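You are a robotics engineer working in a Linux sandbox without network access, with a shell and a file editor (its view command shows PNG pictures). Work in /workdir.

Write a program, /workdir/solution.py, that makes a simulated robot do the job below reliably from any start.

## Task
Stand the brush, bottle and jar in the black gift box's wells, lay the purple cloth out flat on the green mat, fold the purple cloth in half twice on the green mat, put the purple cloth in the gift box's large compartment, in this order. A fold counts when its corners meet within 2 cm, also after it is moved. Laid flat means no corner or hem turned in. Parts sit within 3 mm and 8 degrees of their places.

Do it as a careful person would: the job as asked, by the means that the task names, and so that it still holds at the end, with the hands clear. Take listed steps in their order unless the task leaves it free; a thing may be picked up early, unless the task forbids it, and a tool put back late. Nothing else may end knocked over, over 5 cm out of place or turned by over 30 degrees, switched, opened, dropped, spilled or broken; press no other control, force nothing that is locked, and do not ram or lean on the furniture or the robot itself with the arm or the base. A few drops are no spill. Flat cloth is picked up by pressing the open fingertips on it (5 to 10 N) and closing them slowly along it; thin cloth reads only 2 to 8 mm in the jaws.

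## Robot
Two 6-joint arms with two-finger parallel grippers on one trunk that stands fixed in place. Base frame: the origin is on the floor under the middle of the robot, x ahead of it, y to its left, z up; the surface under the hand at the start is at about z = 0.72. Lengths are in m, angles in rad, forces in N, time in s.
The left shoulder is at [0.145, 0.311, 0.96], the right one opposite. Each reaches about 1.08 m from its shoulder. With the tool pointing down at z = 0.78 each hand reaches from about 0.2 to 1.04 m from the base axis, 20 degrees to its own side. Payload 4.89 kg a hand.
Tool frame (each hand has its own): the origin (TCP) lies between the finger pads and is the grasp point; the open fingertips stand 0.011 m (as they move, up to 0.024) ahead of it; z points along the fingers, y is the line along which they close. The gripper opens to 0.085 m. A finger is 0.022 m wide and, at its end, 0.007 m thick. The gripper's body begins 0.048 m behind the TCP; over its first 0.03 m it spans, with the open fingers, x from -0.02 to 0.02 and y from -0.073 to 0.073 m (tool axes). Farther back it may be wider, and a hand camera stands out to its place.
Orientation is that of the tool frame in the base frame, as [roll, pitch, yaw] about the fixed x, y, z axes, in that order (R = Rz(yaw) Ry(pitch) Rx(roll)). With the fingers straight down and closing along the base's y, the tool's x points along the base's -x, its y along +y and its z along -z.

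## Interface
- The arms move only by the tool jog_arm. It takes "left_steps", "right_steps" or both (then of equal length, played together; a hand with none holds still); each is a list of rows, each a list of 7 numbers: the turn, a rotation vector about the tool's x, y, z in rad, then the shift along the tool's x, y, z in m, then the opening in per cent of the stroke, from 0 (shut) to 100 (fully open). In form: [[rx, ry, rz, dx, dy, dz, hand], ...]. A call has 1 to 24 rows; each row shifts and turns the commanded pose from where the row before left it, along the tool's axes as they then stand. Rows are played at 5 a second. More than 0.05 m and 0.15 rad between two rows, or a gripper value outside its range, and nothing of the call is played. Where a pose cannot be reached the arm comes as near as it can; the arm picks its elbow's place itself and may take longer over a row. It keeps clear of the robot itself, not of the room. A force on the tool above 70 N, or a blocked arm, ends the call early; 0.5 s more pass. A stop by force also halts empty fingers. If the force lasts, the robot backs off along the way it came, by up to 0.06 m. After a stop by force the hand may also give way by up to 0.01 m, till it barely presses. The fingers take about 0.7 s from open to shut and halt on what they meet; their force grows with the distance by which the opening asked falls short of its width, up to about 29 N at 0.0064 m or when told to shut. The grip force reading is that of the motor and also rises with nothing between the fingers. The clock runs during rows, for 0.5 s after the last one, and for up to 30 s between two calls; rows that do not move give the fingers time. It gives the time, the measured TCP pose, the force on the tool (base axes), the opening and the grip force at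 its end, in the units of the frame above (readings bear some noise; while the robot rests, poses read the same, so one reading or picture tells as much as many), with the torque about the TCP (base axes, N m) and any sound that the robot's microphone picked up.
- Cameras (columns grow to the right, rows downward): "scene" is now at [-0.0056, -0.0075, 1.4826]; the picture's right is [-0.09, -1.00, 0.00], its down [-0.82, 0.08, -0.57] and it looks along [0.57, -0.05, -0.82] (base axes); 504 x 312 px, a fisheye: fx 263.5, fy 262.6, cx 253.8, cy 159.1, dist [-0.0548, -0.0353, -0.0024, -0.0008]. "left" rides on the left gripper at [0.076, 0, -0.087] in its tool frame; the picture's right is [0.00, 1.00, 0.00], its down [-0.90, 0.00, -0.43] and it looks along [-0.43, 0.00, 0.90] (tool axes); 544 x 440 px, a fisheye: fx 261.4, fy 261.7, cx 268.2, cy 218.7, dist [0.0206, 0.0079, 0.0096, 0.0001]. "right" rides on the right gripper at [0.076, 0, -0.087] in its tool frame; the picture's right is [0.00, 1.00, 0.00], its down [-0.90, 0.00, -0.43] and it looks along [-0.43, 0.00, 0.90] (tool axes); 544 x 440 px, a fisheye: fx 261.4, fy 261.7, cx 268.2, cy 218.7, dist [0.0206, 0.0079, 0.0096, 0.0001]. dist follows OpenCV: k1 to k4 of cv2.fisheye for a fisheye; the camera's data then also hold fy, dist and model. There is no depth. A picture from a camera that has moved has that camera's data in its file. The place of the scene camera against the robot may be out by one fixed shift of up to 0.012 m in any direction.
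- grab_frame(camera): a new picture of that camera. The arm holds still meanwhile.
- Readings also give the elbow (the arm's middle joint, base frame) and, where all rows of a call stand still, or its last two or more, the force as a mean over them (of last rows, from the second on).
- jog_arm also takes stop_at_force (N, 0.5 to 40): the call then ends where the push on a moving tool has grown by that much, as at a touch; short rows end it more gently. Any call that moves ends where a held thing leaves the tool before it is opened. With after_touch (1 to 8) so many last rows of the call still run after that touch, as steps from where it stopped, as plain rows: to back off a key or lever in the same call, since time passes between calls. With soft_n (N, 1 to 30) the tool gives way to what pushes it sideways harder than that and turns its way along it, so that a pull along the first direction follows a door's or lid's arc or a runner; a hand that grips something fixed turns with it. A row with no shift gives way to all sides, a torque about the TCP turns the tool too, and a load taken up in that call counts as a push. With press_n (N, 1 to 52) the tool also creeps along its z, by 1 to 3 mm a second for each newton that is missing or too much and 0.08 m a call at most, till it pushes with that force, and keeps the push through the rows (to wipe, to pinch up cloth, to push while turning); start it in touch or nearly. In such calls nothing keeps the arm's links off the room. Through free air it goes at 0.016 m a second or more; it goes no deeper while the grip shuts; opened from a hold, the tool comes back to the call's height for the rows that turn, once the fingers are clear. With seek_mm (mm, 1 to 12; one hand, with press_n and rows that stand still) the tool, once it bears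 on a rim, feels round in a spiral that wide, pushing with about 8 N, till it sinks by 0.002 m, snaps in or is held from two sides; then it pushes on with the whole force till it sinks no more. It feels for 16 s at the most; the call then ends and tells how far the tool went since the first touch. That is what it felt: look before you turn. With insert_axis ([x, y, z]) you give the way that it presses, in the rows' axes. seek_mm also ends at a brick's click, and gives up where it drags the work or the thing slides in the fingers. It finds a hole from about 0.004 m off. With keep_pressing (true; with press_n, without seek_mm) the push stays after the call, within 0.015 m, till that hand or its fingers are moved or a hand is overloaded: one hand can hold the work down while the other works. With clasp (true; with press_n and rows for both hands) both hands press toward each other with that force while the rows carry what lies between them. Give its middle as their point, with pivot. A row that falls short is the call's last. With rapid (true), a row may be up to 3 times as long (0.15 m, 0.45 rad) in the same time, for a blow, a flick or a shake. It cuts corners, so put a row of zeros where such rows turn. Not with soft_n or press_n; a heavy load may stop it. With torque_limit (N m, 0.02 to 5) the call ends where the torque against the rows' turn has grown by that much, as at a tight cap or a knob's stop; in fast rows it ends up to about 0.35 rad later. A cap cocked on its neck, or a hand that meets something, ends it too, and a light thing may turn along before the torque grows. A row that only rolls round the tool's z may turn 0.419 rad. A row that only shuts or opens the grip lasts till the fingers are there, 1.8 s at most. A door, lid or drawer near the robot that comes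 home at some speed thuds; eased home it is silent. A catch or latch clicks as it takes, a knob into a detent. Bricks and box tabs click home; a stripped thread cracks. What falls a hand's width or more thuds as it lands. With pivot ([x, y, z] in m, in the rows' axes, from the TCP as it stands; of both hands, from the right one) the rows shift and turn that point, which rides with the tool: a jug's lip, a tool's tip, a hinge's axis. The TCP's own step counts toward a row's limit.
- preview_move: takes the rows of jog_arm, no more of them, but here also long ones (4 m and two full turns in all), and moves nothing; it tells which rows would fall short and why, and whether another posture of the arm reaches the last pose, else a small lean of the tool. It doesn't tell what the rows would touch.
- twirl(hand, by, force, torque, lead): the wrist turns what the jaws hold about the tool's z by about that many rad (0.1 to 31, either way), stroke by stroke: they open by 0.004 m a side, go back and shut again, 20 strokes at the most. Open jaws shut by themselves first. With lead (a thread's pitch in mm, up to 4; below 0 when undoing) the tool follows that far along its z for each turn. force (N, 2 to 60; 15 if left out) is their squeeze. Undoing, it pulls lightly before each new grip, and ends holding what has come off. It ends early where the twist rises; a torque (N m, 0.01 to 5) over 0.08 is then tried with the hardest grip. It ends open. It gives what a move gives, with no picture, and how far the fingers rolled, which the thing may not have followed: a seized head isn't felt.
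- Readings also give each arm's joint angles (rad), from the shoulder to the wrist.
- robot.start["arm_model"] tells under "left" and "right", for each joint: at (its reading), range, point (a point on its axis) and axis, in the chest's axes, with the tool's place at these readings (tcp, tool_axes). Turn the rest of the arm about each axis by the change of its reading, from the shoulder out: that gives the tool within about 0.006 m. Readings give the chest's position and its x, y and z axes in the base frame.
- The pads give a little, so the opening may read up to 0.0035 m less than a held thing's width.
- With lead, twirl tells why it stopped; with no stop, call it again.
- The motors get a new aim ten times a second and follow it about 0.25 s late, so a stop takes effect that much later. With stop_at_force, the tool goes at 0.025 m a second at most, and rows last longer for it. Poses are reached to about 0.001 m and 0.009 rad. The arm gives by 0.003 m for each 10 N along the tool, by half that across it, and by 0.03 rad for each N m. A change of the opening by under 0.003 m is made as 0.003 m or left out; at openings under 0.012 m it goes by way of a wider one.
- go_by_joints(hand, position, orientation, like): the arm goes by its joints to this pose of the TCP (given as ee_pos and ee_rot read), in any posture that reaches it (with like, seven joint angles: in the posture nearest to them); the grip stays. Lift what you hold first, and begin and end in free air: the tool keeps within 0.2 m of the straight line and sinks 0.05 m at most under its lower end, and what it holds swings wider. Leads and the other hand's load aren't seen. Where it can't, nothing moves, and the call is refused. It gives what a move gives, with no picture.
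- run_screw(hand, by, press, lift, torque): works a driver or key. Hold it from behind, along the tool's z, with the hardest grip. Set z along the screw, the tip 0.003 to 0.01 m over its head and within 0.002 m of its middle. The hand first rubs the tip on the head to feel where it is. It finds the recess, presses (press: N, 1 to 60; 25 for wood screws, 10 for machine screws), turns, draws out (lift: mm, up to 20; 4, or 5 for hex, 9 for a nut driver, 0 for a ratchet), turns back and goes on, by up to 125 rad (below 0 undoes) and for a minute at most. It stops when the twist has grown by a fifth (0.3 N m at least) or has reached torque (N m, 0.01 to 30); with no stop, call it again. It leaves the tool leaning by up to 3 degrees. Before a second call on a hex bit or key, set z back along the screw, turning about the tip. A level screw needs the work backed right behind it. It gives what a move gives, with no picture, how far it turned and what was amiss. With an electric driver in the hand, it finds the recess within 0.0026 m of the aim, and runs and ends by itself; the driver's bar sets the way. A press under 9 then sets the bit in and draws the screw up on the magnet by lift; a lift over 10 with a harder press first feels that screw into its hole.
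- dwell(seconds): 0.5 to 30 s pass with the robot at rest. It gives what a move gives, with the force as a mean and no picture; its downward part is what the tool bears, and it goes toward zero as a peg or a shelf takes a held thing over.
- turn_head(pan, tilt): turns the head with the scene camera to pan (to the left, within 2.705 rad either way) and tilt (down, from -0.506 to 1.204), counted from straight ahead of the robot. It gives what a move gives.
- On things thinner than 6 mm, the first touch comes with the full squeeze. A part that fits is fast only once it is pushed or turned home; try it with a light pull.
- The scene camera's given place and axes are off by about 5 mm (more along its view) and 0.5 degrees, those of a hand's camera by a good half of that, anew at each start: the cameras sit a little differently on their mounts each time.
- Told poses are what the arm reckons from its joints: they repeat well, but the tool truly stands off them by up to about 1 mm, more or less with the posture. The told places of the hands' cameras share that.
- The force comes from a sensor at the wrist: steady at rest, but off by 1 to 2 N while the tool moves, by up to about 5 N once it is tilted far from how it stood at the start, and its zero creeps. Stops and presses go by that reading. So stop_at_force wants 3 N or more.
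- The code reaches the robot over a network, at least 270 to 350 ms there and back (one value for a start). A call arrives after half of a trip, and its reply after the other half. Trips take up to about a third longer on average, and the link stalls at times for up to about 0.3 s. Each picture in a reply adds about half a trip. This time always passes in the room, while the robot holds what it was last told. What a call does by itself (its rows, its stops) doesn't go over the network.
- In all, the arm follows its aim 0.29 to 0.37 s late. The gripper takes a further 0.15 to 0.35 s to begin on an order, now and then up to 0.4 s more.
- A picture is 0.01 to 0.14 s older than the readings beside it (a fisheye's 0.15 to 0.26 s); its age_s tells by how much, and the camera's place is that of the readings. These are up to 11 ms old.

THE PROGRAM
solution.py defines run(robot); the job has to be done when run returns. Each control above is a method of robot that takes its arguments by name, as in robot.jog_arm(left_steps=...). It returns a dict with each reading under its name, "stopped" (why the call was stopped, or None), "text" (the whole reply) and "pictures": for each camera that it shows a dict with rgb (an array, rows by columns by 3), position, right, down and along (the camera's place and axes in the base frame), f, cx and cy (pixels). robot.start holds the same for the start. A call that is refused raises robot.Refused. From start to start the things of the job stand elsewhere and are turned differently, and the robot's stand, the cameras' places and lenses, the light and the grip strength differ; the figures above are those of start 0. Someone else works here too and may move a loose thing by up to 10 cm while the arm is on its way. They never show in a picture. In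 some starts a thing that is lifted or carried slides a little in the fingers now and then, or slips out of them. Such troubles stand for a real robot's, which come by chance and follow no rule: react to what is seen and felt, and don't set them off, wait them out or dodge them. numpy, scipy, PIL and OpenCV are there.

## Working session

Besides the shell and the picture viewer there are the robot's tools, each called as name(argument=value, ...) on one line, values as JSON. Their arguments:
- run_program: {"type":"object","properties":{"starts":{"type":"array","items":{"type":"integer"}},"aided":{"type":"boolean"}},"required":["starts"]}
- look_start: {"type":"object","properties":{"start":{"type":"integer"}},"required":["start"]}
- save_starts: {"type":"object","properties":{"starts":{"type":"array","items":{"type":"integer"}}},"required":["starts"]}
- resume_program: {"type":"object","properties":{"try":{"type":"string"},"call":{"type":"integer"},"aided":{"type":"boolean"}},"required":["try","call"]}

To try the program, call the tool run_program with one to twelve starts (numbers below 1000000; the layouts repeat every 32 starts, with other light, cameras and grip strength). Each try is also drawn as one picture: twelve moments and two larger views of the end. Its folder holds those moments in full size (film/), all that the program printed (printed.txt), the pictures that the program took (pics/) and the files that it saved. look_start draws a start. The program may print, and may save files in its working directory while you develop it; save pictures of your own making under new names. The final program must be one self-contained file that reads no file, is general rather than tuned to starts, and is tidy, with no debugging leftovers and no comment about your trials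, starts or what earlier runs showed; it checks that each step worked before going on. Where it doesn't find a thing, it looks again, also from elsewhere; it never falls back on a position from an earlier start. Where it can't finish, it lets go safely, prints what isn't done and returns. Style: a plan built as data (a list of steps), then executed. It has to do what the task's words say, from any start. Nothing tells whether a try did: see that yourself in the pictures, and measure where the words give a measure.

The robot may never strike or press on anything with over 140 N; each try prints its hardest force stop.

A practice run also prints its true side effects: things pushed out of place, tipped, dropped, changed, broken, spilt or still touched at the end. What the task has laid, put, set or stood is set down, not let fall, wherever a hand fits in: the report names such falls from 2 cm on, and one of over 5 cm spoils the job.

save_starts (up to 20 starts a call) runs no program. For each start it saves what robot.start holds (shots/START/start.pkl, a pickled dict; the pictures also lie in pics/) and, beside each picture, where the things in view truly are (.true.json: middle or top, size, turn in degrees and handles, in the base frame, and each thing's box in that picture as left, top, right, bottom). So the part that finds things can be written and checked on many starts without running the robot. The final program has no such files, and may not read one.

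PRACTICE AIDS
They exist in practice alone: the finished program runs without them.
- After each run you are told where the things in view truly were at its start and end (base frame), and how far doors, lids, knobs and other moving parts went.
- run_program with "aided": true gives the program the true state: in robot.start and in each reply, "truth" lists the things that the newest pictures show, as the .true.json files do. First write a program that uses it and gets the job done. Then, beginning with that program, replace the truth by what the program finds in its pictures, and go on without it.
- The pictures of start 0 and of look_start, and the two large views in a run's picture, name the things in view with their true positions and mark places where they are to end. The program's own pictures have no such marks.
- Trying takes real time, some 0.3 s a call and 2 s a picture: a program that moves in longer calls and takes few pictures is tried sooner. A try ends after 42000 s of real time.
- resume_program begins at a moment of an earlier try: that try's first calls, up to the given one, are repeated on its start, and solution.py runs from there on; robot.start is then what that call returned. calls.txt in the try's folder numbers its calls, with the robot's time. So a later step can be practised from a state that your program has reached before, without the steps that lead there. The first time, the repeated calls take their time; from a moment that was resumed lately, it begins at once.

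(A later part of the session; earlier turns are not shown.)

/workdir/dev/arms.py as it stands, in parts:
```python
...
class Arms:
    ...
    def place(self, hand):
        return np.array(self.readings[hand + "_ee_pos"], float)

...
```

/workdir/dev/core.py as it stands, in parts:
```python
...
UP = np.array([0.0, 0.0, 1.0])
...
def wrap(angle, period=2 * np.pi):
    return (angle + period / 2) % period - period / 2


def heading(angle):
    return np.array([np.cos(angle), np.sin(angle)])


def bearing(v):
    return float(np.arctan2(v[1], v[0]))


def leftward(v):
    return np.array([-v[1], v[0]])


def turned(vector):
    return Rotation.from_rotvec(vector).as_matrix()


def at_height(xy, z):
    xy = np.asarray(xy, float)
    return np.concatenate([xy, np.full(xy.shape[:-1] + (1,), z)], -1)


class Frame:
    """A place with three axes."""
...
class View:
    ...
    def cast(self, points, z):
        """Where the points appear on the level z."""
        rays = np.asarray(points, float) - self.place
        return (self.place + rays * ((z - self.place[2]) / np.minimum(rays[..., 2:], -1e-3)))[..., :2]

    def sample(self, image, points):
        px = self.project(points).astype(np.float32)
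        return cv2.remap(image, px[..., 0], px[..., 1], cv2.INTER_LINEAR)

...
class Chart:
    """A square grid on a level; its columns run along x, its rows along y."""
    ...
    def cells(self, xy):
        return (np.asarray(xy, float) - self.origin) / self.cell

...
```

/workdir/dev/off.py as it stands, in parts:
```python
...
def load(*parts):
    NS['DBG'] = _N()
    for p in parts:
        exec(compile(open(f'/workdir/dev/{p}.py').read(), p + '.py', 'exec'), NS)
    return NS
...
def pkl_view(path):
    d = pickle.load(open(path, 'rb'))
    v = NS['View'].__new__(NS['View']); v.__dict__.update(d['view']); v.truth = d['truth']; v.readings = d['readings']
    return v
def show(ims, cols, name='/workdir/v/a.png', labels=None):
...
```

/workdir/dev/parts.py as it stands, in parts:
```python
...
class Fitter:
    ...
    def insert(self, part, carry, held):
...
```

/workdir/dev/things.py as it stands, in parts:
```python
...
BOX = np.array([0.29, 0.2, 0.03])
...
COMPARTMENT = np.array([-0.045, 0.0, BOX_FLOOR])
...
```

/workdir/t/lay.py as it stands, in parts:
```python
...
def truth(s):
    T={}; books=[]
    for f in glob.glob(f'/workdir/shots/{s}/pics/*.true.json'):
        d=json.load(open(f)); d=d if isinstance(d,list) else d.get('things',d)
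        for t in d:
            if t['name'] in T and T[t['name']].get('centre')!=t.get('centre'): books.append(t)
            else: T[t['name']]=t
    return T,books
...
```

```bash
cd /workdir && cat dev/dbg.py dev/e8.py dev/off.py dev/grid.py dev/mont.py; ls runs t v; ls runs/009_start8 runs/009_start8/d | head -80
```

```text
import time, os, pickle, traceback
class _Dbg:
    def __init__(self):
        self.f = open('log.txt', 'w'); self.n = 0; self.arms = None; self.truth = {}; self.t0 = time.time(); self.views = 0
        os.makedirs('d', exist_ok=True)
    def now(self):
        return self.arms.readings['t'] if self.arms else 0
    def log(self, *a):
        with np.printoptions(precision=4, suppress=True, linewidth=200):
            print('%6.1f' % self.now(), *a, file=self.f, flush=True)
    def note(self, r):
        for t in r.get('truth') or []:
            self.truth[t['name']] = t
    def saw(self, arms, cam, view):
        self.arms = arms; self.note(arms.readings); self.views += 1
        view.id = self.views; view.cam = cam
        pickle.dump(dict(view={k: v for k, v in view.__dict__.items()}, truth=dict(self.truth), readings={k: v for k, v in arms.readings.items() if k not in ('pictures', 'truth', 'text', 'arm_model')}), open('d/v%03d.pkl' % self.views, 'wb'))
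    def corners(self):
        t = self.truth.get('purple cloth')
        return None if t is None else np.array(t['own_corners'])
    def cloth(self, tag):
        t = self.truth.get('purple cloth')
        if t:
            c = np.array(t['own_corners'])
            self.log(tag, 'TRUE open', t['lies_open'], 'top', t['top_z'], 'sides', np.linalg.norm(c - np.roll(c, -1, 0), axis=1).round(3), t['own_corners'], {k: v for k, v in t.items() if k not in ('name','centre','corners','own_corners','lies_open','top_z','box')})
    def pic(self, tag, view, centre, half=0.27, marks=(), outline=None, z=0.722, size=360):
        ch = Chart(centre, half, 2 * half / size)
        im = view.sample(view.rgb, ch.points(z)).copy()
        P = lambda p: tuple(int(round(x)) for x in ch.cells(p[:2]))
        if outline is not None:
            for p in outline[::3]: cv2.circle(im, P(p), 0, (255, 255, 255), -1)
        c = self.corners()
        if c is not None:
            for p in c: cv2.circle(im, P(p), 4, (255, 255, 0), 1)
        for p in marks: cv2.drawMarker(im, P(p), (255, 0, 0), cv2.MARKER_CROSS, 9, 1)
        im = np.ascontiguousarray(im.transpose(1, 0, 2)[::-1, ::-1])
        self.save(tag, im)
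    def save(self, tag, im):
        self.n += 1
        cv2.imwrite('d/%03d_%s.png' % (self.n, tag), im[..., ::-1])
    NAMES = {'brush': 'velvet brush', 'bottle': 'cleaner bottle', 'jar': 'stylus gel jar'}
    def box(self, box, share):
        t = self.truth.get('black gift box')
        self.log('box', round(share, 2), t and ((box.place - t['centre'] + UP * 0.015) * 1000).round(1), t and round(np.degrees(wrap(bearing(box.axes[:, 0]) - np.radians(t['yaw']))), 1), 'tilt', round(np.degrees(box.tilt()), 1))
    def part(self, tag, part, frame, overlap):
        t = self.truth.get(self.NAMES[part.name])
        self.log(tag, part.name, round(overlap, 2), frame and t and ((frame(UP * part.height / 2) - t['centre']) * 1000).round(1), frame and round(np.degrees(frame.tilt())), t and t['tilt'])
    def inhand(self, tag, fitter, part, hand, held):
        v = fitter.arms.look(hand); t = self.truth.get(self.NAMES[part.name]); tool = fitter.arms.frame(hand)
        want = tool * held.inverse(); f, o = part_closely(part, [v], want, (3, 1.5, 0.8)); m = UP * part.height / 2
        self.log('  inhand', tag, 'v', v.id, 'true', t and ((t['centre'] - want(m)) @ tool.axes * 1000).round(1), t and t['tilt'], 'seen', ((f(m) - want(m)) @ tool.axes * 1000).round(1), round(o, 2), 'open', fitter.arms.opening(hand))
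        self.save(tag + part.name, v.rgb[100:380, 130:410])
    def seat(self, part):
        t, b = self.truth.get(self.NAMES[part.name]), self.truth.get('black gift box')
        if t and b:
            self.log('  TRUE seat', part.name, ((np.array(t['centre']) - b['centre'] + UP * (0.015 - part.height / 2)) @ turned(UP * np.radians(b['yaw'])) * 1000).round(1), 'tilt', t['tilt'], 'box', b['centre'], b['yaw'])
DBG = _Dbg()


def run(robot):
    room = Workplace(robot); DBG.arms = room.arms; DBG.note(robot.start); fitter = Fitter(room)
    steps = [room.survey, room.calibrate] + [lambda k, p=p: fitter.stand(p, k) for p in PARTS]
    for step in steps:
        for k in range(3):
            try:
                step(k); break
            except Trouble as t:
                DBG.log('TROUBLE', t)
                room.arms.set_grips({h: min(STROKE, room.arms.opening(h) + 0.01) for h in HANDS})
                room.arms.move({h: [room.arms.raised(h, room.LOW)] for h in HANDS})
            except Exception:
                DBG.log(traceback.format_exc()); print('crash'); return
    room.park(*HANDS); room.arms.look('scene')
    DBG.log('real', time.time() - DBG.t0)
"""offline helpers"""
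import sys, json, pickle, glob, os
sys.path.insert(0, '/workdir/dev')
import numpy as np, cv2
from PIL import Image
NS = {}
class _N:
    def __getattr__(s, k): return lambda *a, **k: None
def load(*parts):
    NS['DBG'] = _N()
    for p in parts:
        exec(compile(open(f'/workdir/dev/{p}.py').read(), p + '.py', 'exec'), NS)
    return NS
def file_view(path):
    j = json.load(open(path + '.json'))
    j = j.get('camera', j)
    j['rgb'] = np.array(Image.open(path + '.png').convert('RGB'))
    v = NS['View'](j); v.opening = None if 'scene' in path else 100
    return v
def pkl_view(path):
    d = pickle.load(open(path, 'rb'))
    v = NS['View'].__new__(NS['View']); v.__dict__.update(d['view']); v.truth = d['truth']; v.readings = d['readings']
    return v
def show(ims, cols, name='/workdir/v/a.png', labels=None):
    h = max(i.shape[0] for i in ims); w = max(i.shape[1] for i in ims)
    rows = (len(ims) + cols - 1) // cols
    W = np.zeros((rows * h, cols * w, 3), np.uint8)
    for k, i in enumerate(ims):
        if i.ndim == 2: i = np.dstack([i] * 3)
        i = np.ascontiguousarray(i.astype(np.uint8))
        if labels: cv2.putText(i, str(labels[k]), (2, 11), cv2.FONT_HERSHEY_PLAIN, 0.9, (255, 255, 0), 1)
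        W[(k // cols) * h:(k // cols) * h + i.shape[0], (k % cols) * w:(k % cols) * w + i.shape[1]] = i
    cv2.imwrite(name, W[..., ::-1]); print(W.shape)
"""grid.py RUNPREFIX CELL [pattern] : one row per start of the debug pictures"""
import sys,glob,re,os
from PIL import Image, ImageDraw
pre,cell=sys.argv[1],int(sys.argv[2]); pat=sys.argv[3] if len(sys.argv)>3 else ''
only=sys.argv[4].split(',') if len(sys.argv)>4 else None
runs=sorted(glob.glob(f'/workdir/runs/{pre}_*'),key=lambda r:int(re.findall(r'start(\d+)',r)[0]))
if only: runs=[r for r in runs if re.findall(r'start(\d+)',r)[0] in only]
rows=[[(re.findall(r'start(\d+)',r)[0],f) for f in sorted(glob.glob(r+'/d/*.png')) if re.search(pat,os.path.basename(f))] for r in runs]
maxc=2000//cell
if max(map(len,rows))>maxc or max(map(len,rows))*2<=maxc or os.environ.get('FLOW'):
    flat=[x for r in rows for x in r]; rows=[flat[i:i+maxc] for i in range(0,len(flat),maxc)]
W=Image.new('RGB',(cell*max(map(len,rows)),cell*len(rows)))
for i,r in enumerate(rows):
    for j,(s,f) in enumerate(r):
        im=Image.open(f).convert('RGB'); im.thumbnail((cell,cell),Image.LANCZOS) if max(im.size)>=cell else None
        if max(im.size)<cell: k=cell/max(im.size); im=im.resize((int(im.width*k),int(im.height*k)),Image.LANCZOS)
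        ImageDraw.Draw(im).text((2,2),s+':'+os.path.basename(f)[:-4],fill=(255,255,0))
        W.paste(im,(j*cell,i*cell))
W.save('/workdir/v/a.png'); print(W.size)
import sys
from PIL import Image, ImageDraw
import os
def mont(files,out,cols=3,scale=1.0):
    ims=[Image.open(f).convert('RGB') for f in files]
    w=int(max(i.width for i in ims)*scale); h=int(max(i.height for i in ims)*scale)
    rows=(len(ims)+cols-1)//cols
    W=Image.new('RGB',(w*cols,h*rows))
    for k,i in enumerate(ims):
        s=min(w/i.width,h/i.height)
        i=i.resize((int(i.width*s),int(i.height*s)),Image.LANCZOS)
        ImageDraw.Draw(i).text((2,2),os.path.basename(files[k])[:-4],fill=(255,255,0))
        W.paste(i,((k%cols)*w,(k//cols)*h))
    W.save(out)
if __name__=='__main__':
    mont(sys.argv[3:],'/workdir/v/a.png',int(sys.argv[1]),float(sys.argv[2]))
runs:
003_start4
004_start4
005_start4
006_start1
006_start12
006_start13
006_start7
006_start8
006_start9
007_start1
007_start12
007_start16
007_start31
007_start4
007_start7
007_start8
007_start9
008_start12
009_start10
009_start12
009_start13
009_start14
009_start16
009_start18
009_start21
009_start31
009_start4
009_start7
009_start8
009_start9
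010_start10
010_start11
010_start16
010_start18
010_start19
010_start22
010_start24
010_start25
010_start28
010_start3
010_start31
010_start9
011_start10
011_start11
011_start16
011_start18
011_start22
011_start23
011_start28
011_start3

t:
col.py
err.pkl
lay.py
p1.py
prof.py
top.py
v1.py
v2.py
v3.py
v4.py
v5.py
wells.py

v:
a.png
scenes0.png
scenes1.png
runs/009_start8:
calls.txt
d
film
film.png
log.txt
pics
printed.txt
solution.py

runs/009_start8/d:
001_heap.png
002_kite.png
003_laid0.png
004_heap.png
005_kite.png
006_laid0.png
007_laid1.png
008_edge.png
009_edge.png
010_flat.png
011_carried.png
012_fold1small.png
013_carried2.png
014_fold2.png
v001.pkl
v002.pkl
v003.pkl
v004.pkl
v005.pkl
v006.pkl
v007.pkl
v008.pkl
v009.pkl
v010.pkl
v011.pkl
v012.pkl
v013.pkl
v014.pkl
v015.pkl
v016.pkl
v017.pkl
```

```bash
cd /workdir && FLOW=1 python dev/grid.py 009 165 '' 8,9,10,12,21,31 && cat runs/009_start8/log.txt | cut -c1-260
```

```text
(1980, 990)
   3.2 start TRUE open 0.24 top 0.772 sides [0.119 0.118 0.223 0.125] [[0.56, -0.538, 0.766], [0.45, -0.533, 0.721], [0.385, -0.631, 0.721], [0.499, -0.439, 0.721]] {}
   3.2 start area 0.225 cut False tips [68, 129, 110, 129, 79, 128, 72, 92]
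   3.2 size [0.1881 0.1443] gaps [0.047  0.0302 0.0131 0.0031] edges 0
  17.9 pinch right touch [ 0.5306 -0.5533  0.7451] end 0.7467 [-0.9 -0.7  6.7] opening 0.0064 took 8.6
  20.1    holds [(True, 0.0041)]
  35.3 kite TRUE open 0.25 top 0.777 sides [0.184 0.08  0.102 0.173] [[0.503, -0.555, 0.777], [0.569, -0.392, 0.723], [0.563, -0.312, 0.721], [0.499, -0.391, 0.721]] {}
  35.3 kite area 0.207 cut False tips [104, 81, 91, 54]
  35.3 kite [(0.168, 104), (0.243, 81), (0.233, 146), (0.226, 91), (0.012, 54)]
  49.3 pinch left touch [ 0.4809 -0.3438  0.7491] end 0.7502 [-0.7  0.2  6.7] opening 0.0081 took 7.7
  51.5    holds [(True, 0.0041)]
  56.6 span 0.208 taut 0.225 openings [0.0041, 0.0041]
  71.2 laid TRUE open 0.26 top 0.774 sides [0.214 0.059 0.065 0.211] [[0.377, -0.356, 0.774], [0.473, -0.17, 0.73], [0.477, -0.112, 0.722], [0.475, -0.177, 0.721]] {}
  71.2 laid area 0.224 cut False tips [102, 133, 134, 54, 119, 19, 44]
  76.3 SHORT {'right': (array([ 0.467, -0.19 ,  0.834,  1.596, -0.002,  0.003]), array([ 0.457, -0.178,  0.754,  1.759,  0.   ,  0.   ]))} the arm can: row 14 (row 14: the arm would meet the other arm; short by 0.006 m and 0.035 rad)
right joints allow a turn about the tool's z of: [1.396, -0.349]
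chest position: [-0.0002, -0.0, 0.96]
chest axes: [[1.0, 0.0, 0.0001], [0.0, 1.0, 0.0], [-0.0001, 0.0, 1.0]]
head pan, tilt: [-0.087, 0.712]
  77.4 SHORT {'right': (array([ 0.467, -0.191,  0.834,  1.594, -0.002,  0.003]), array([ 0.457, -0.178,  0.73 ,  1.759,  0.   ,  0.   ]))} s far as the arm can: row 1 (row 1: the arm would meet the other arm; short by 0.007 m and 0.017 rad)
right joints allow a turn about the tool's z of: [1.396, -0.349]
chest position: [-0.0001, -0.0, 0.96]
chest axes: [[1.0, 0.0, 0.0], [0.0, 1.0, 0.0], [0.0, 0.0, 1.0]]
head pan, tilt: [-0.087, 0.712]
  78.6 pinch right touch [ 0.4669 -0.1907  0.8339] end 0.8329 [-0.4 -0.1  0.1] opening 0.0383 took 1.2
  80.1    holds [(False, 0.0)]
  82.1 SHORT {'right': (array([ 0.462, -0.188,  0.838,  1.646, -0.002,  0.004]), array([ 0.449, -0.18 ,  0.754,  1.759,  0.   ,  0.   ]))} s far as the arm can: row 2 (row 2: the arm would meet the other arm; short by 0.009 m and 0.035 rad)
right joints allow a turn about the tool's z of: [1.396, -0.175]
chest position: [-0.0001, -0.0, 0.96]
chest axes: [[1.0, 0.0, 0.0], [0.0, 1.0, 0.0], [0.0, 0.0, 1.0]]
head pan, tilt: [-0.087, 0.712]
  83.2 SHORT {'right': (array([ 0.462, -0.188,  0.838,  1.646, -0.002,  0.004]), array([ 0.449, -0.18 ,  0.73 ,  1.759,  0.   ,  0.   ]))}  as far as the arm can: row 1 (row 1: the arm would meet the other arm; short by 0.008 m and 0.0 rad)
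right joints allow a turn about the tool's z of: [1.396, -0.175]
chest position: [-0.0001, -0.0, 0.96]
chest axes: [[1.0, 0.0, 0.0], [0.0, 1.0, 0.0], [0.0, 0.0, 1.0]]
head pan, tilt: [-0.087, 0.712]
  84.3 pinch right touch [ 0.4619 -0.1885  0.8381] end 0.837 [-0.6 -0.7  0.4] opening 0.0513 took 1.1
  86.5    holds [(False, 0.0)]
  93.4 free TRUE open 0.28 top 0.762 sides [0.227 0.068 0.069 0.228] [[0.361, -0.373, 0.761], [0.477, -0.181, 0.728], [0.488, -0.114, 0.721], [0.478, -0.182, 0.721]] {}
  93.4 free area 0.271 cut False tips [110, 134, 61, 134, 88, 27]
  93.4 size [0.2762 0.1266] gaps [0.0014 0.0672 0.011  0.0204] edges 0
 107.4 pinch right touch [ 0.3807 -0.3457  0.7461] end 0.7483 [-0.7 -1.1  7.2] opening 0.0075 took 8.1
 109.6    holds [(True, 0.0032)]
 124.3 kite TRUE open 0.31 top 0.757 sides [0.204 0.172 0.114 0.242] [[0.487, -0.571, 0.754], [0.574, -0.389, 0.721], [0.503, -0.232, 0.721], [0.544, -0.338, 0.721]] {}
 124.3 kite area 0.278 cut False tips [81, 106, 128, 131, 97, 136, 77]
 124.3 kite [(0.031, 81), (0.171, 106), (0.214, 128), (0.291, 131), (0.313, 97), (0.236, 136), (0.016, 77)]
 134.5 pinch left touch [ 0.5129 -0.2742  0.745 ] end 0.7463 [-0.1 -0.7  7.9] opening 0.0023 took 4.2
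 136.0    holds [(True, 0.0023)]
 141.2 span 0.276 taut 0.313 openings [0.0023, 0.0032]
 156.8 laid TRUE open 0.48 top 0.755 sides [0.22  0.258 0.281 0.28 ] [[0.358, -0.426, 0.73], [0.519, -0.276, 0.726], [0.377, -0.061, 0.738], [0.58, -0.255, 0.721]] {}
 156.8 laid area 0.45 cut False tips [114, 80, 39]
 167.9 pinch right touch [ 0.5495 -0.2488  0.744 ] end 0.7455 [-0.4 -0.5  6.5] opening 0.0023 took 4.0
 169.4    holds [(True, 0.0023)]
 173.9 span 0.22 taut 0.225 openings [0.0023, 0.0023]
 187.9 laid TRUE open 0.8 top 0.743 sides [0.283 0.223 0.263 0.214] [[0.599, -0.419, 0.721], [0.624, -0.137, 0.724], [0.403, -0.107, 0.733], [0.391, -0.369, 0.722]] {}
 187.9 laid area 0.774 cut False tips [101, 98, 97]
 195.4 free TRUE open 0.8 top 0.745 sides [0.283 0.209 0.254 0.214] [[0.599, -0.419, 0.721], [0.624, -0.137, 0.724], [0.417, -0.117, 0.745], [0.391, -0.369, 0.722]] {}
 195.4 free area 0.789 cut False tips [98, 100, 82, 96]
 195.4 size [0.2926 0.2462] gaps [0.0138 0.0084 0.0138 0.0135] edges 1
 205.7 pinch right touch [ 0.5783 -0.3882  0.7441] end 0.7452 [ 0.5 -0.1  6.9] opening 0.002 took 3.9
 210.2 pinch left touch [ 0.5982 -0.1521  0.7446] end 0.7455 [-0.9 -4.2  5.9] opening 0.002 took 2.9
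 211.8    holds [(True, 0.002), (True, 0.002)]
 215.9 span 0.234 taut 0.234 openings [0.002, 0.002]
 227.2 free TRUE open 0.96 top 0.737 sides [0.254 0.282 0.283 0.235] [[0.824, -0.278, 0.721], [0.875, -0.029, 0.721], [0.594, -0.007, 0.724], [0.59, -0.29, 0.735]] {}
 227.2 free area 0.943 cut False tips [136, 102, 98, 116]
 227.2 size [0.2887 0.2888] gaps [0.0118 0.0361 0.0166 0.0032] edges 1
 237.3 pinch right touch [ 0.8538 -0.0485  0.7438] end 0.7453 [ 0.6 -0.1  6.1] opening 0.0023 took 4.0
 242.0 pinch left touch [ 0.6152 -0.0258  0.7446] end 0.7457 [2.3 0.1 6.8] opening 0.002 took 3.1
 243.6    holds [(True, 0.0023), (True, 0.002)]
 248.9 span 0.24 taut 0.242 openings [0.002, 0.0023]
 262.0 free TRUE open 0.96 top 0.736 sides [0.278 0.271 0.278 0.281] [[0.589, -0.299, 0.721], [0.867, -0.295, 0.721], [0.872, -0.024, 0.721], [0.594, -0.018, 0.733]] {}
 262.0 free area 0.95 cut False tips [113, 111, 115, 107]
 276.8 pinch left touch [ 0.5975 -0.022   0.7455] end 0.7458 [0.8 0.2 6.8] opening 0.0017 took 7.9
 282.2 pinch right touch [ 0.5934 -0.2816  0.7453] end 0.7455 [ 1.1 -1.   5.9] opening 0.0017 took 3.8
 283.7    holds [(True, 0.0017), (True, 0.0017)]
 283.7    pinched left corner-tcp (f,l,z) [ 0.     0.004 -0.018]
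 283.7    pinched right corner-tcp (f,l,z) [-0.003  0.013 -0.035]
 288.9    carried left corner-tcp (f,l,z) [ 0.     0.002 -0.018]
 288.9    carried right corner-tcp (f,l,z) [-0.009  0.011 -0.031]
 288.9    base moved [[-0.002, 0.007, 0.0], [-0.003, -0.008, 0.005]]
 296.5 fold1 TRUE open 0.48 top 0.74 sides [0.01  0.287 0.012 0.282] [[0.874, -0.302, 0.728], [0.864, -0.303, 0.726], [0.87, -0.016, 0.721], [0.876, -0.02, 0.73]] {}
 296.5 fold1 area 0.48 cut False tips [109, 114, 82, 91]
 296.5 FOLD1 small 0 [array([0.006, 0.004, 0.009]), array([0.01 , 0.001, 0.002])]
 310.4 pinch right touch [ 0.8095 -0.2777  0.7444] end 0.7458 [-2.2 -0.9  8.1] opening 0.0064 took 8.5
 312.6    holds [(True, 0.0023)]
 317.4 carried2 TRUE open 0.24 top 0.76 sides [0.051 0.056 0.009 0.036] [[0.876, -0.034, 0.755], [0.837, -0.063, 0.739], [0.87, -0.021, 0.721], [0.879, -0.022, 0.721]] {}
 323.3 fold2 TRUE open 0.27 top 0.756 sides [0.096 0.063 0.01  0.034] [[0.883, 0.012, 0.721], [0.828, -0.064, 0.74], [0.87, -0.021, 0.721], [0.88, -0.022, 0.721]] {}
 323.3 fold2 area 0.252 cut False tips [101, 99, 112, 89, 100]
 323.3 FOLD2 0.022 45 [[0.018, 0.036, -0.005], [-0.037, -0.04, 0.014], [0.005, 0.003, -0.005], [0.015, 0.002, -0.005]]
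 323.3 real 2577.0172760486603
```

View /workdir/v/a.png

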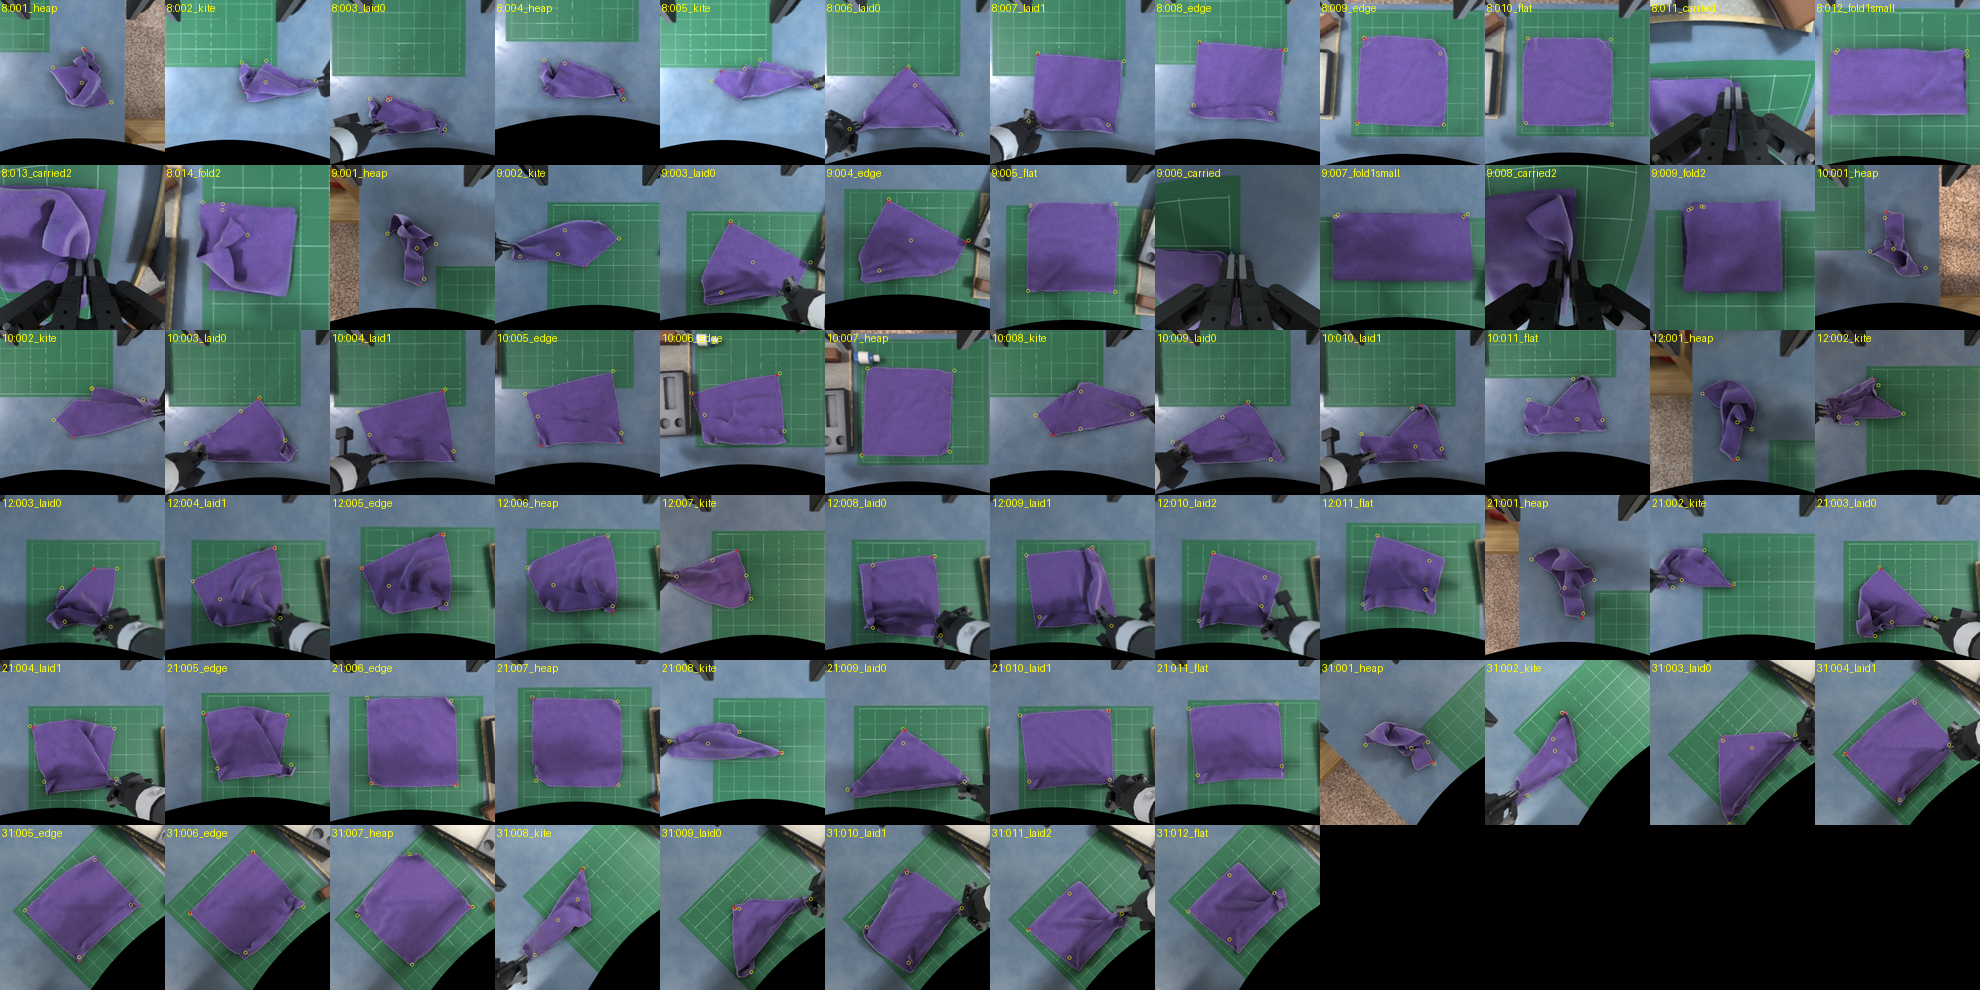

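```bash
cd /workdir && cat > t/c1.py <<'EOF'
import sys; sys.path.insert(0,'/workdir/dev')
from off import *
N=load('core'); globals().update(N)
ims=[];labs=[]
for s in (8,9,10,21,31,4,7,13,14,18):
    for f in sorted(glob.glob(f'runs/009_start{s}/d/v*.pkl')):
        v=pkl_view(f); t=v.truth.get('purple cloth')
        if t and t['lies_open']>0.9 and v.cam!='scene':
            c=np.array(t['own_corners'])
            print(s,f[-8:],t['lies_open'],np.linalg.norm(c-np.roll(c,-1,0),axis=1).round(3),c[:,2], v.place.round(2))
            if len(ims)<6:
                ch=Chart(c.mean(0),0.18,0.0006); im=v.sample(v.rgb,ch.points).copy()
                im=np.clip(im.astype(float)*1.5,0,255).astype(np.uint8)
                for p in c: cv2.circle(im,tuple(int(x) for x in ch.cells(v.cast(p,0.72))),2,(255,255,0),-1)
                ims.append(np.ascontiguousarray(im.transpose(1,0,2)[::-1,::-1])); labs.append(f'{s} {f[-8:]}')
show(ims,3,labels=labs)
EOF
python t/c1.py
```

```text
8 v010.pkl 0.96 [0.254 0.282 0.283 0.235] [0.721 0.721 0.724 0.735] [ 0.66 -0.16  1.14]
8 v011.pkl 0.96 [0.278 0.271 0.278 0.281] [0.721 0.721 0.721 0.733] [ 0.66 -0.15  1.14]
9 v006.pkl 0.96 [0.278 0.279 0.287 0.285] [0.722 0.726 0.721 0.721] [0.44 0.03 1.14]
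10 v008.pkl 0.97 [0.286 0.286 0.288 0.266] [0.721 0.721 0.721 0.726] [ 0.66 -0.16  1.13]
21 v007.pkl 0.96 [0.276 0.278 0.279 0.281] [0.731 0.721 0.721 0.744] [0.44 0.03 1.14]
21 v008.pkl 0.94 [0.28  0.275 0.271 0.272] [0.731 0.721 0.721 0.721] [0.44 0.03 1.14]
31 v008.pkl 0.92 [0.243 0.274 0.27  0.263] [0.721 0.733 0.726 0.721] [0.58 0.05 1.14]
13 v010.pkl 0.92 [0.279 0.284 0.236 0.238] [0.721 0.721 0.721 0.736] [0.44 0.03 1.14]
13 v011.pkl 0.92 [0.269 0.267 0.216 0.243] [0.721 0.721 0.721 0.733] [0.44 0.03 1.14]
(1200, 1800, 3)
```

View /workdir/v/a.png

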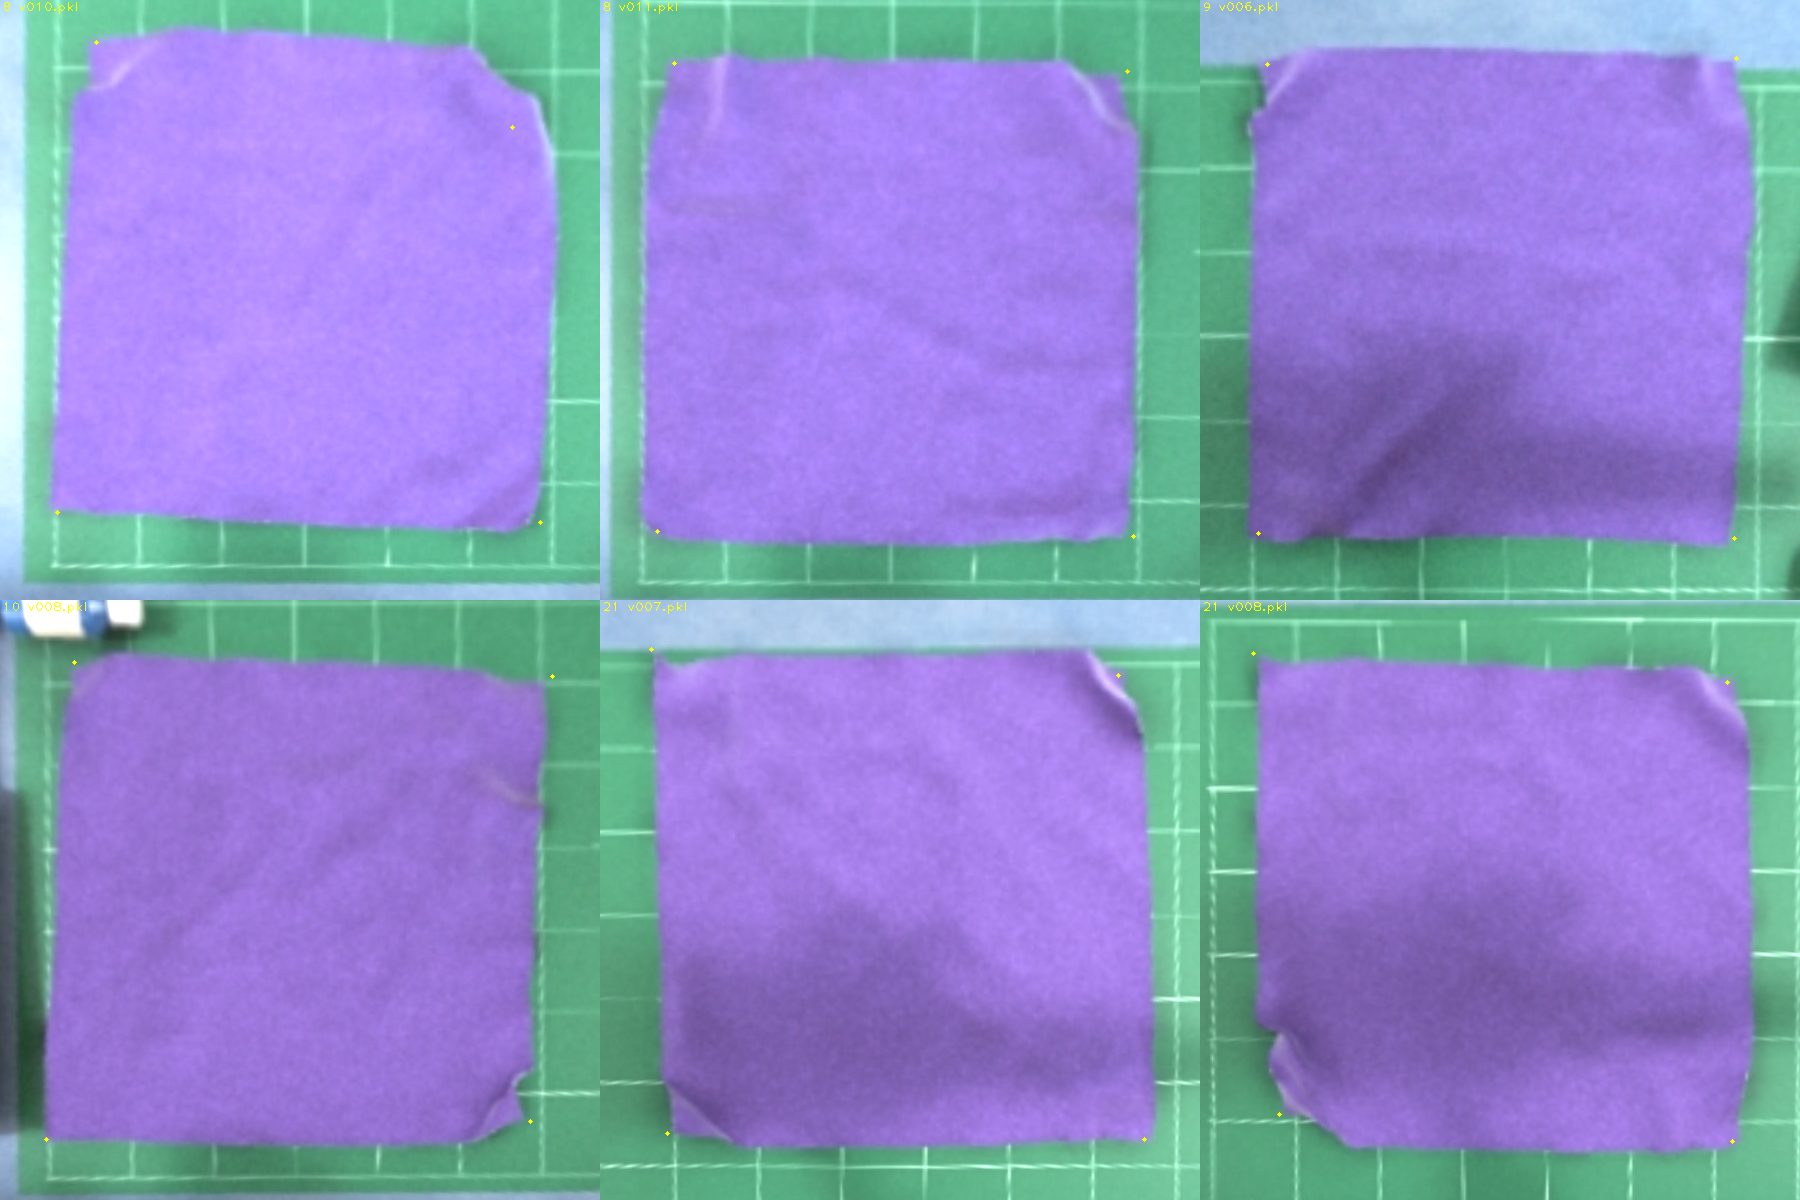

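```bash
cd /workdir && cat > t/lay2.py <<'EOF'
import sys; sys.path.insert(0,'/workdir/dev')
from off import *
N=load('core','things'); globals().update(N)
np.set_printoptions(precision=3,suppress=True,linewidth=200)
for s in range(32):
    T={}
    for f in glob.glob(f'shots/{s}/**/*.true.json',recursive=True):
        j=json.load(open(f))
        for t in (j if isinstance(j,list) else j.get('things',[])): T[t['name']]=t
    m=T['green mat']; mat=np.array(m['top'][:2]); b=T.get('black gift box')
    if not b: print(s,'nobox',list(T)); continue
    box=np.array(b['centre'][:2])
    ways=[heading(np.radians(m['yaw'])+k*np.pi/2) for k in range(4)]
    tb=max(ways,key=lambda w:w@(box-mat)); out=max([leftward(tb),-leftward(tb)],key=lambda w:w[0])
    B=Frame(at_height(box,0),turned(UP*np.radians(b['yaw'])))
    c=B(at_height(np.array([(1,1),(-1,1),(-1,-1),(1,-1)])*BOX[:2]/2,0))[:,:2]-mat
    comp=B(COMPARTMENT)[:2]
    cl=T.get('purple cloth'); cl=cl and np.array(cl['centre'][:2])
    print(s,'mat',mat,m.get('size'),'out',round(np.degrees(bearing(out))),'box(t,o)',np.array([(box-mat)@tb,(box-mat)@out]),'min t',(c@tb).min().round(3),'o',(c@out).min().round(2),'byaw',round(np.degrees(wrap(np.radians(b['yaw'])-bearing(out)))),'comp',comp,'cloth',cl)
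EOF
python t/lay2.py; python - <<'EOF'
import json,glob
for f in glob.glob('/workdir/shots/4/**/*scene*.true.json',recursive=True):
    j=json.load(open(f))
    for t in (j if isinstance(j,list) else j.get('things',[])): print(t)
EOF
```

```text
0 mat [ 0.76 -0.26] [0.44, 0.42] out 0 box(t,o) [ 0.39 -0.03] min t 0.245 o -0.13 byaw 90 comp [0.73  0.085] cloth [ 0.537 -0.596]
1 mat [ 0.76 -0.31] [0.44, 0.42] out 0 box(t,o) [ 0.354 -0.012] min t 0.207 o -0.11 byaw -89 comp [0.747 0.089] cloth [ 0.528 -0.641]
2 mat [ 0.81 -0.31] [0.44, 0.42] out 0 box(t,o) [ 0.509 -0.059] min t 0.362 o -0.16 byaw -89 comp [0.75  0.244] cloth [ 0.583 -0.651]
3 mat [ 0.76 -0.31] [0.44, 0.42] out 0 box(t,o) [ 0.387 -0.037] min t 0.231 o -0.15 byaw 97 comp [0.728 0.032] cloth [ 0.559 -0.629]
4 mat [0.44 0.01] [0.44, 0.42] out 0 box(t,o) [0.378 0.073] min t 0.228 o -0.03 byaw -93 comp [ 0.515 -0.323] cloth [0.636 0.308]
5 mat [ 0.76 -0.31] [0.44, 0.42] out 0 box(t,o) [ 0.51  -0.044] min t 0.4 o -0.2 byaw -4 comp [0.671 0.203] cloth [ 0.555 -0.628]
6 mat [ 0.44 -0.09] [0.44, 0.42] out 0 box(t,o) [0.42  0.123] min t 0.308 o -0.03 byaw 175 comp [ 0.608 -0.514] cloth [0.705 0.205]
7 mat [0.44 0.01] [0.44, 0.42] out 0 box(t,o) [0.379 0.071] min t 0.226 o -0.04 byaw -85 comp [ 0.507 -0.324] cloth [0.644 0.309]
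8 mat [ 0.76 -0.21] [0.44, 0.42] out 0 box(t,o) [ 0.424 -0.027] min t 0.272 o -0.14 byaw 86 comp [0.73  0.169] cloth [ 0.455 -0.531]
9 mat [0.44 0.01] [0.44, 0.42] out 0 box(t,o) [0.329 0.122] min t 0.179 o -0.05 byaw 156 comp [ 0.603 -0.337] cloth [0.7   0.307]
10 mat [ 0.76 -0.21] [0.44, 0.42] out 0 box(t,o) [ 0.382 -0.07 ] min t 0.232 o -0.18 byaw -87 comp [0.688 0.217] cloth [ 0.564 -0.538]
11 mat [ 0.81 -0.31] [0.44, 0.42] out 0 box(t,o) [ 0.465 -0.055] min t 0.295 o -0.2 byaw -110 comp [0.77  0.197] cloth [ 0.585 -0.658]
12 mat [0.44 0.01] [0.44, 0.42] out 0 box(t,o) [0.371 0.063] min t 0.212 o -0.06 byaw -81 comp [ 0.496 -0.317] cloth [0.71 0.35]
13 mat [0.44 0.01] [0.44, 0.42] out 0 box(t,o) [0.324 0.097] min t 0.18 o -0.07 byaw 160 comp [ 0.579 -0.329] cloth [0.73 0.31]
14 mat [0.44 0.01] [0.44, 0.42] out 0 box(t,o) [0.363 0.134] min t 0.251 o -0.02 byaw -175 comp [ 0.619 -0.349] cloth [0.662 0.319]
15 mat [ 0.81 -0.26] [0.44, 0.42] out 0 box(t,o) [ 0.315 -0.081] min t 0.167 o -0.19 byaw 88 comp [0.727 0.01 ] cloth [ 0.513 -0.585]
16 mat [ 0.76 -0.41] [0.44, 0.42] out 0 box(t,o) [ 0.4   -0.037] min t 0.242 o -0.16 byaw 82 comp [ 0.717 -0.055] cloth [ 0.451 -0.755]
17 mat [ 0.76 -0.26] [0.44, 0.42] out 0 box(t,o) [ 0.347 -0.048] min t 0.191 o -0.16 byaw 97 comp [0.717 0.042] cloth [ 0.481 -0.613]
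18 mat [0.44 0.01] [0.44, 0.42] out 0 box(t,o) [0.365 0.082] min t 0.198 o -0.05 byaw -106 comp [ 0.534 -0.312] cloth [0.688 0.319]
19 mat [ 0.81 -0.36] [0.44, 0.42] out 0 box(t,o) [ 0.321 -0.08 ] min t 0.173 o -0.18 byaw 92 comp [ 0.732 -0.084] cloth [ 0.58  -0.675]
20 mat [ 0.76 -0.21] [0.44, 0.42] out 0 box(t,o) [ 0.273 -0.085] min t 0.126 o -0.19 byaw 89 comp [0.674 0.018] cloth [ 0.501 -0.531]
21 mat [0.44 0.01] [0.44, 0.42] out 0 box(t,o) [0.375 0.04 ] min t 0.22 o -0.07 byaw -84 comp [ 0.475 -0.32 ] cloth [0.67  0.315]
22 mat [ 0.76 -0.21] [0.44, 0.42] out 0 box(t,o) [ 0.462 -0.067] min t 0.314 o -0.17 byaw 88 comp [0.691 0.207] cloth [ 0.476 -0.531]
23 mat [ 0.76 -0.41] [0.44, 0.42] out 0 box(t,o) [ 0.368 -0.031] min t 0.213 o -0.15 byaw 84 comp [ 0.724 -0.087] cloth [ 0.538 -0.7  ]
24 mat [ 0.81 -0.26] [0.44, 0.42] out 0 box(t,o) [ 0.363 -0.09 ] min t 0.258 o -0.24 byaw -2 comp [0.675 0.105] cloth [ 0.529 -0.561]
25 mat [ 0.44 -0.19] [0.44, 0.42] out 0 box(t,o) [0.482 0.052] min t 0.319 o -0.08 byaw 102 comp [ 0.501 -0.716] cloth [0.672 0.102]
26 mat [ 0.76 -0.31] [0.44, 0.42] out 0 box(t,o) [ 0.388 -0.067] min t 0.236 o -0.18 byaw 94 comp [0.696 0.033] cloth [ 0.521 -0.579]
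27 mat [ 0.76 -0.21] [0.44, 0.42] out 0 box(t,o) [ 0.504 -0.074] min t 0.344 o -0.2 byaw -100 comp [0.694 0.338] cloth [ 0.492 -0.516]
28 mat [ 0.81 -0.36] [0.44, 0.42] out 0 box(t,o) [ 0.474 -0.061] min t 0.324 o -0.17 byaw 93 comp [0.751 0.069] cloth [ 0.552 -0.678]
29 mat [ 0.76 -0.31] [0.44, 0.42] out 0 box(t,o) [ 0.44  -0.061] min t 0.293 o -0.16 byaw -91 comp [0.7   0.175] cloth [ 0.574 -0.63 ]
30 mat [ 0.76 -0.36] [0.44, 0.42] out 0 box(t,o) [ 0.374 -0.044] min t 0.218 o -0.16 byaw 83 comp [ 0.711 -0.031] cloth [ 0.46  -0.654]
31 mat [0.587 0.035] [0.44, 0.42] out 45 box(t,o) [0.334 0.11 ] min t 0.196 o -0.06 byaw -163 comp [ 0.922 -0.083] cloth [0.527 0.383]
{'name': 'black gift box', 'centre': [0.513, -0.368, 0.743], 'size': [0.29, 0.2, 0.03], 'yaw': -93.0, 'tilt': 0, 'foot_top_z': [0.728, 0.758], 'box': [319, 128, 397, 185]}
{'name': 'velvet brush', 'centre': [0.376, -0.25, 0.743], 'size': [0.034, 0.1, 0.03], 'yaw': -173.0, 'tilt': 0, 'foot_top_z': [0.728, 0.758], 'box': [317, 181, 348, 196]}
{'name': 'cleaner bottle', 'centre': [0.329, -0.432, 0.766], 'size': [0.032, 0.032, 0.076], 'yaw': 108.0, 'tilt': 0, 'foot_top_z': [0.728, 0.804], 'box': [377, 190, 391, 206]}
{'name': 'stylus gel jar', 'centre': [0.341, -0.353, 0.74], 'size': [0.028, 0.028, 0.024], 'yaw': 72.0, 'tilt': 0, 'foot_top_z': [0.728, 0.752], 'box': [356, 193, 366, 204]}
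{'name': 'purple cloth', 'centre': [0.636, 0.308, 0.742], 'corners': [[0.674, 0.231, 0.738], [0.723, 0.357, 0.748], [0.674, 0.408, 0.723], [0.525, 0.273, 0.741]], 'top_z': 0.79, 'own_corners': [[0.543, 0.268, 0.721], [0.634, 0.323, 0.721], [0.65, 0.391, 0.722], [0.638, 0.231, 0.721]], 'lies_open': 0.21, 'box': [162, 100, 203, 148]}
{'name': 'green mat', 'top': [0.44, 0.01, 0.72], 'size': [0.44, 0.42], 'yaw': -90.0}
{'name': "gift box's large compartment", 'top': [0.515, -0.323, 0.732], 'size': [0.19, 0.19], 'yaw': -93.0}
{'name': 'care set board', 'centre': [0.458, -0.366, 0.724], 'size': [0.31, 0.34, 0.008], 'yaw': -93.0, 'tilt': 0, 'foot_top_z': [0.72, 0.728], 'box': [314, 131, 401, 221]}
{'name': 'orange t-shirt', 'centre': [0.741, -0.602, 0.752], 'corners': [[0.69, -0.703, 0.724], [0.858, -0.555, 0.728], [0.785, -0.503, 0.722], [0.641, -0.673, 0.723]], 'top_z': 0.831, 'own_corners': [[0.745, -0.681, 0.721], [0.737, -0.609, 0.721], [0.839, -0.553, 0.721], [0.664, -0.657, 0.721]], 'lies_open': 0.2, 'neck': [0.763, -0.518, 0.725], 'box': [371, 97, 413, 137]}
```

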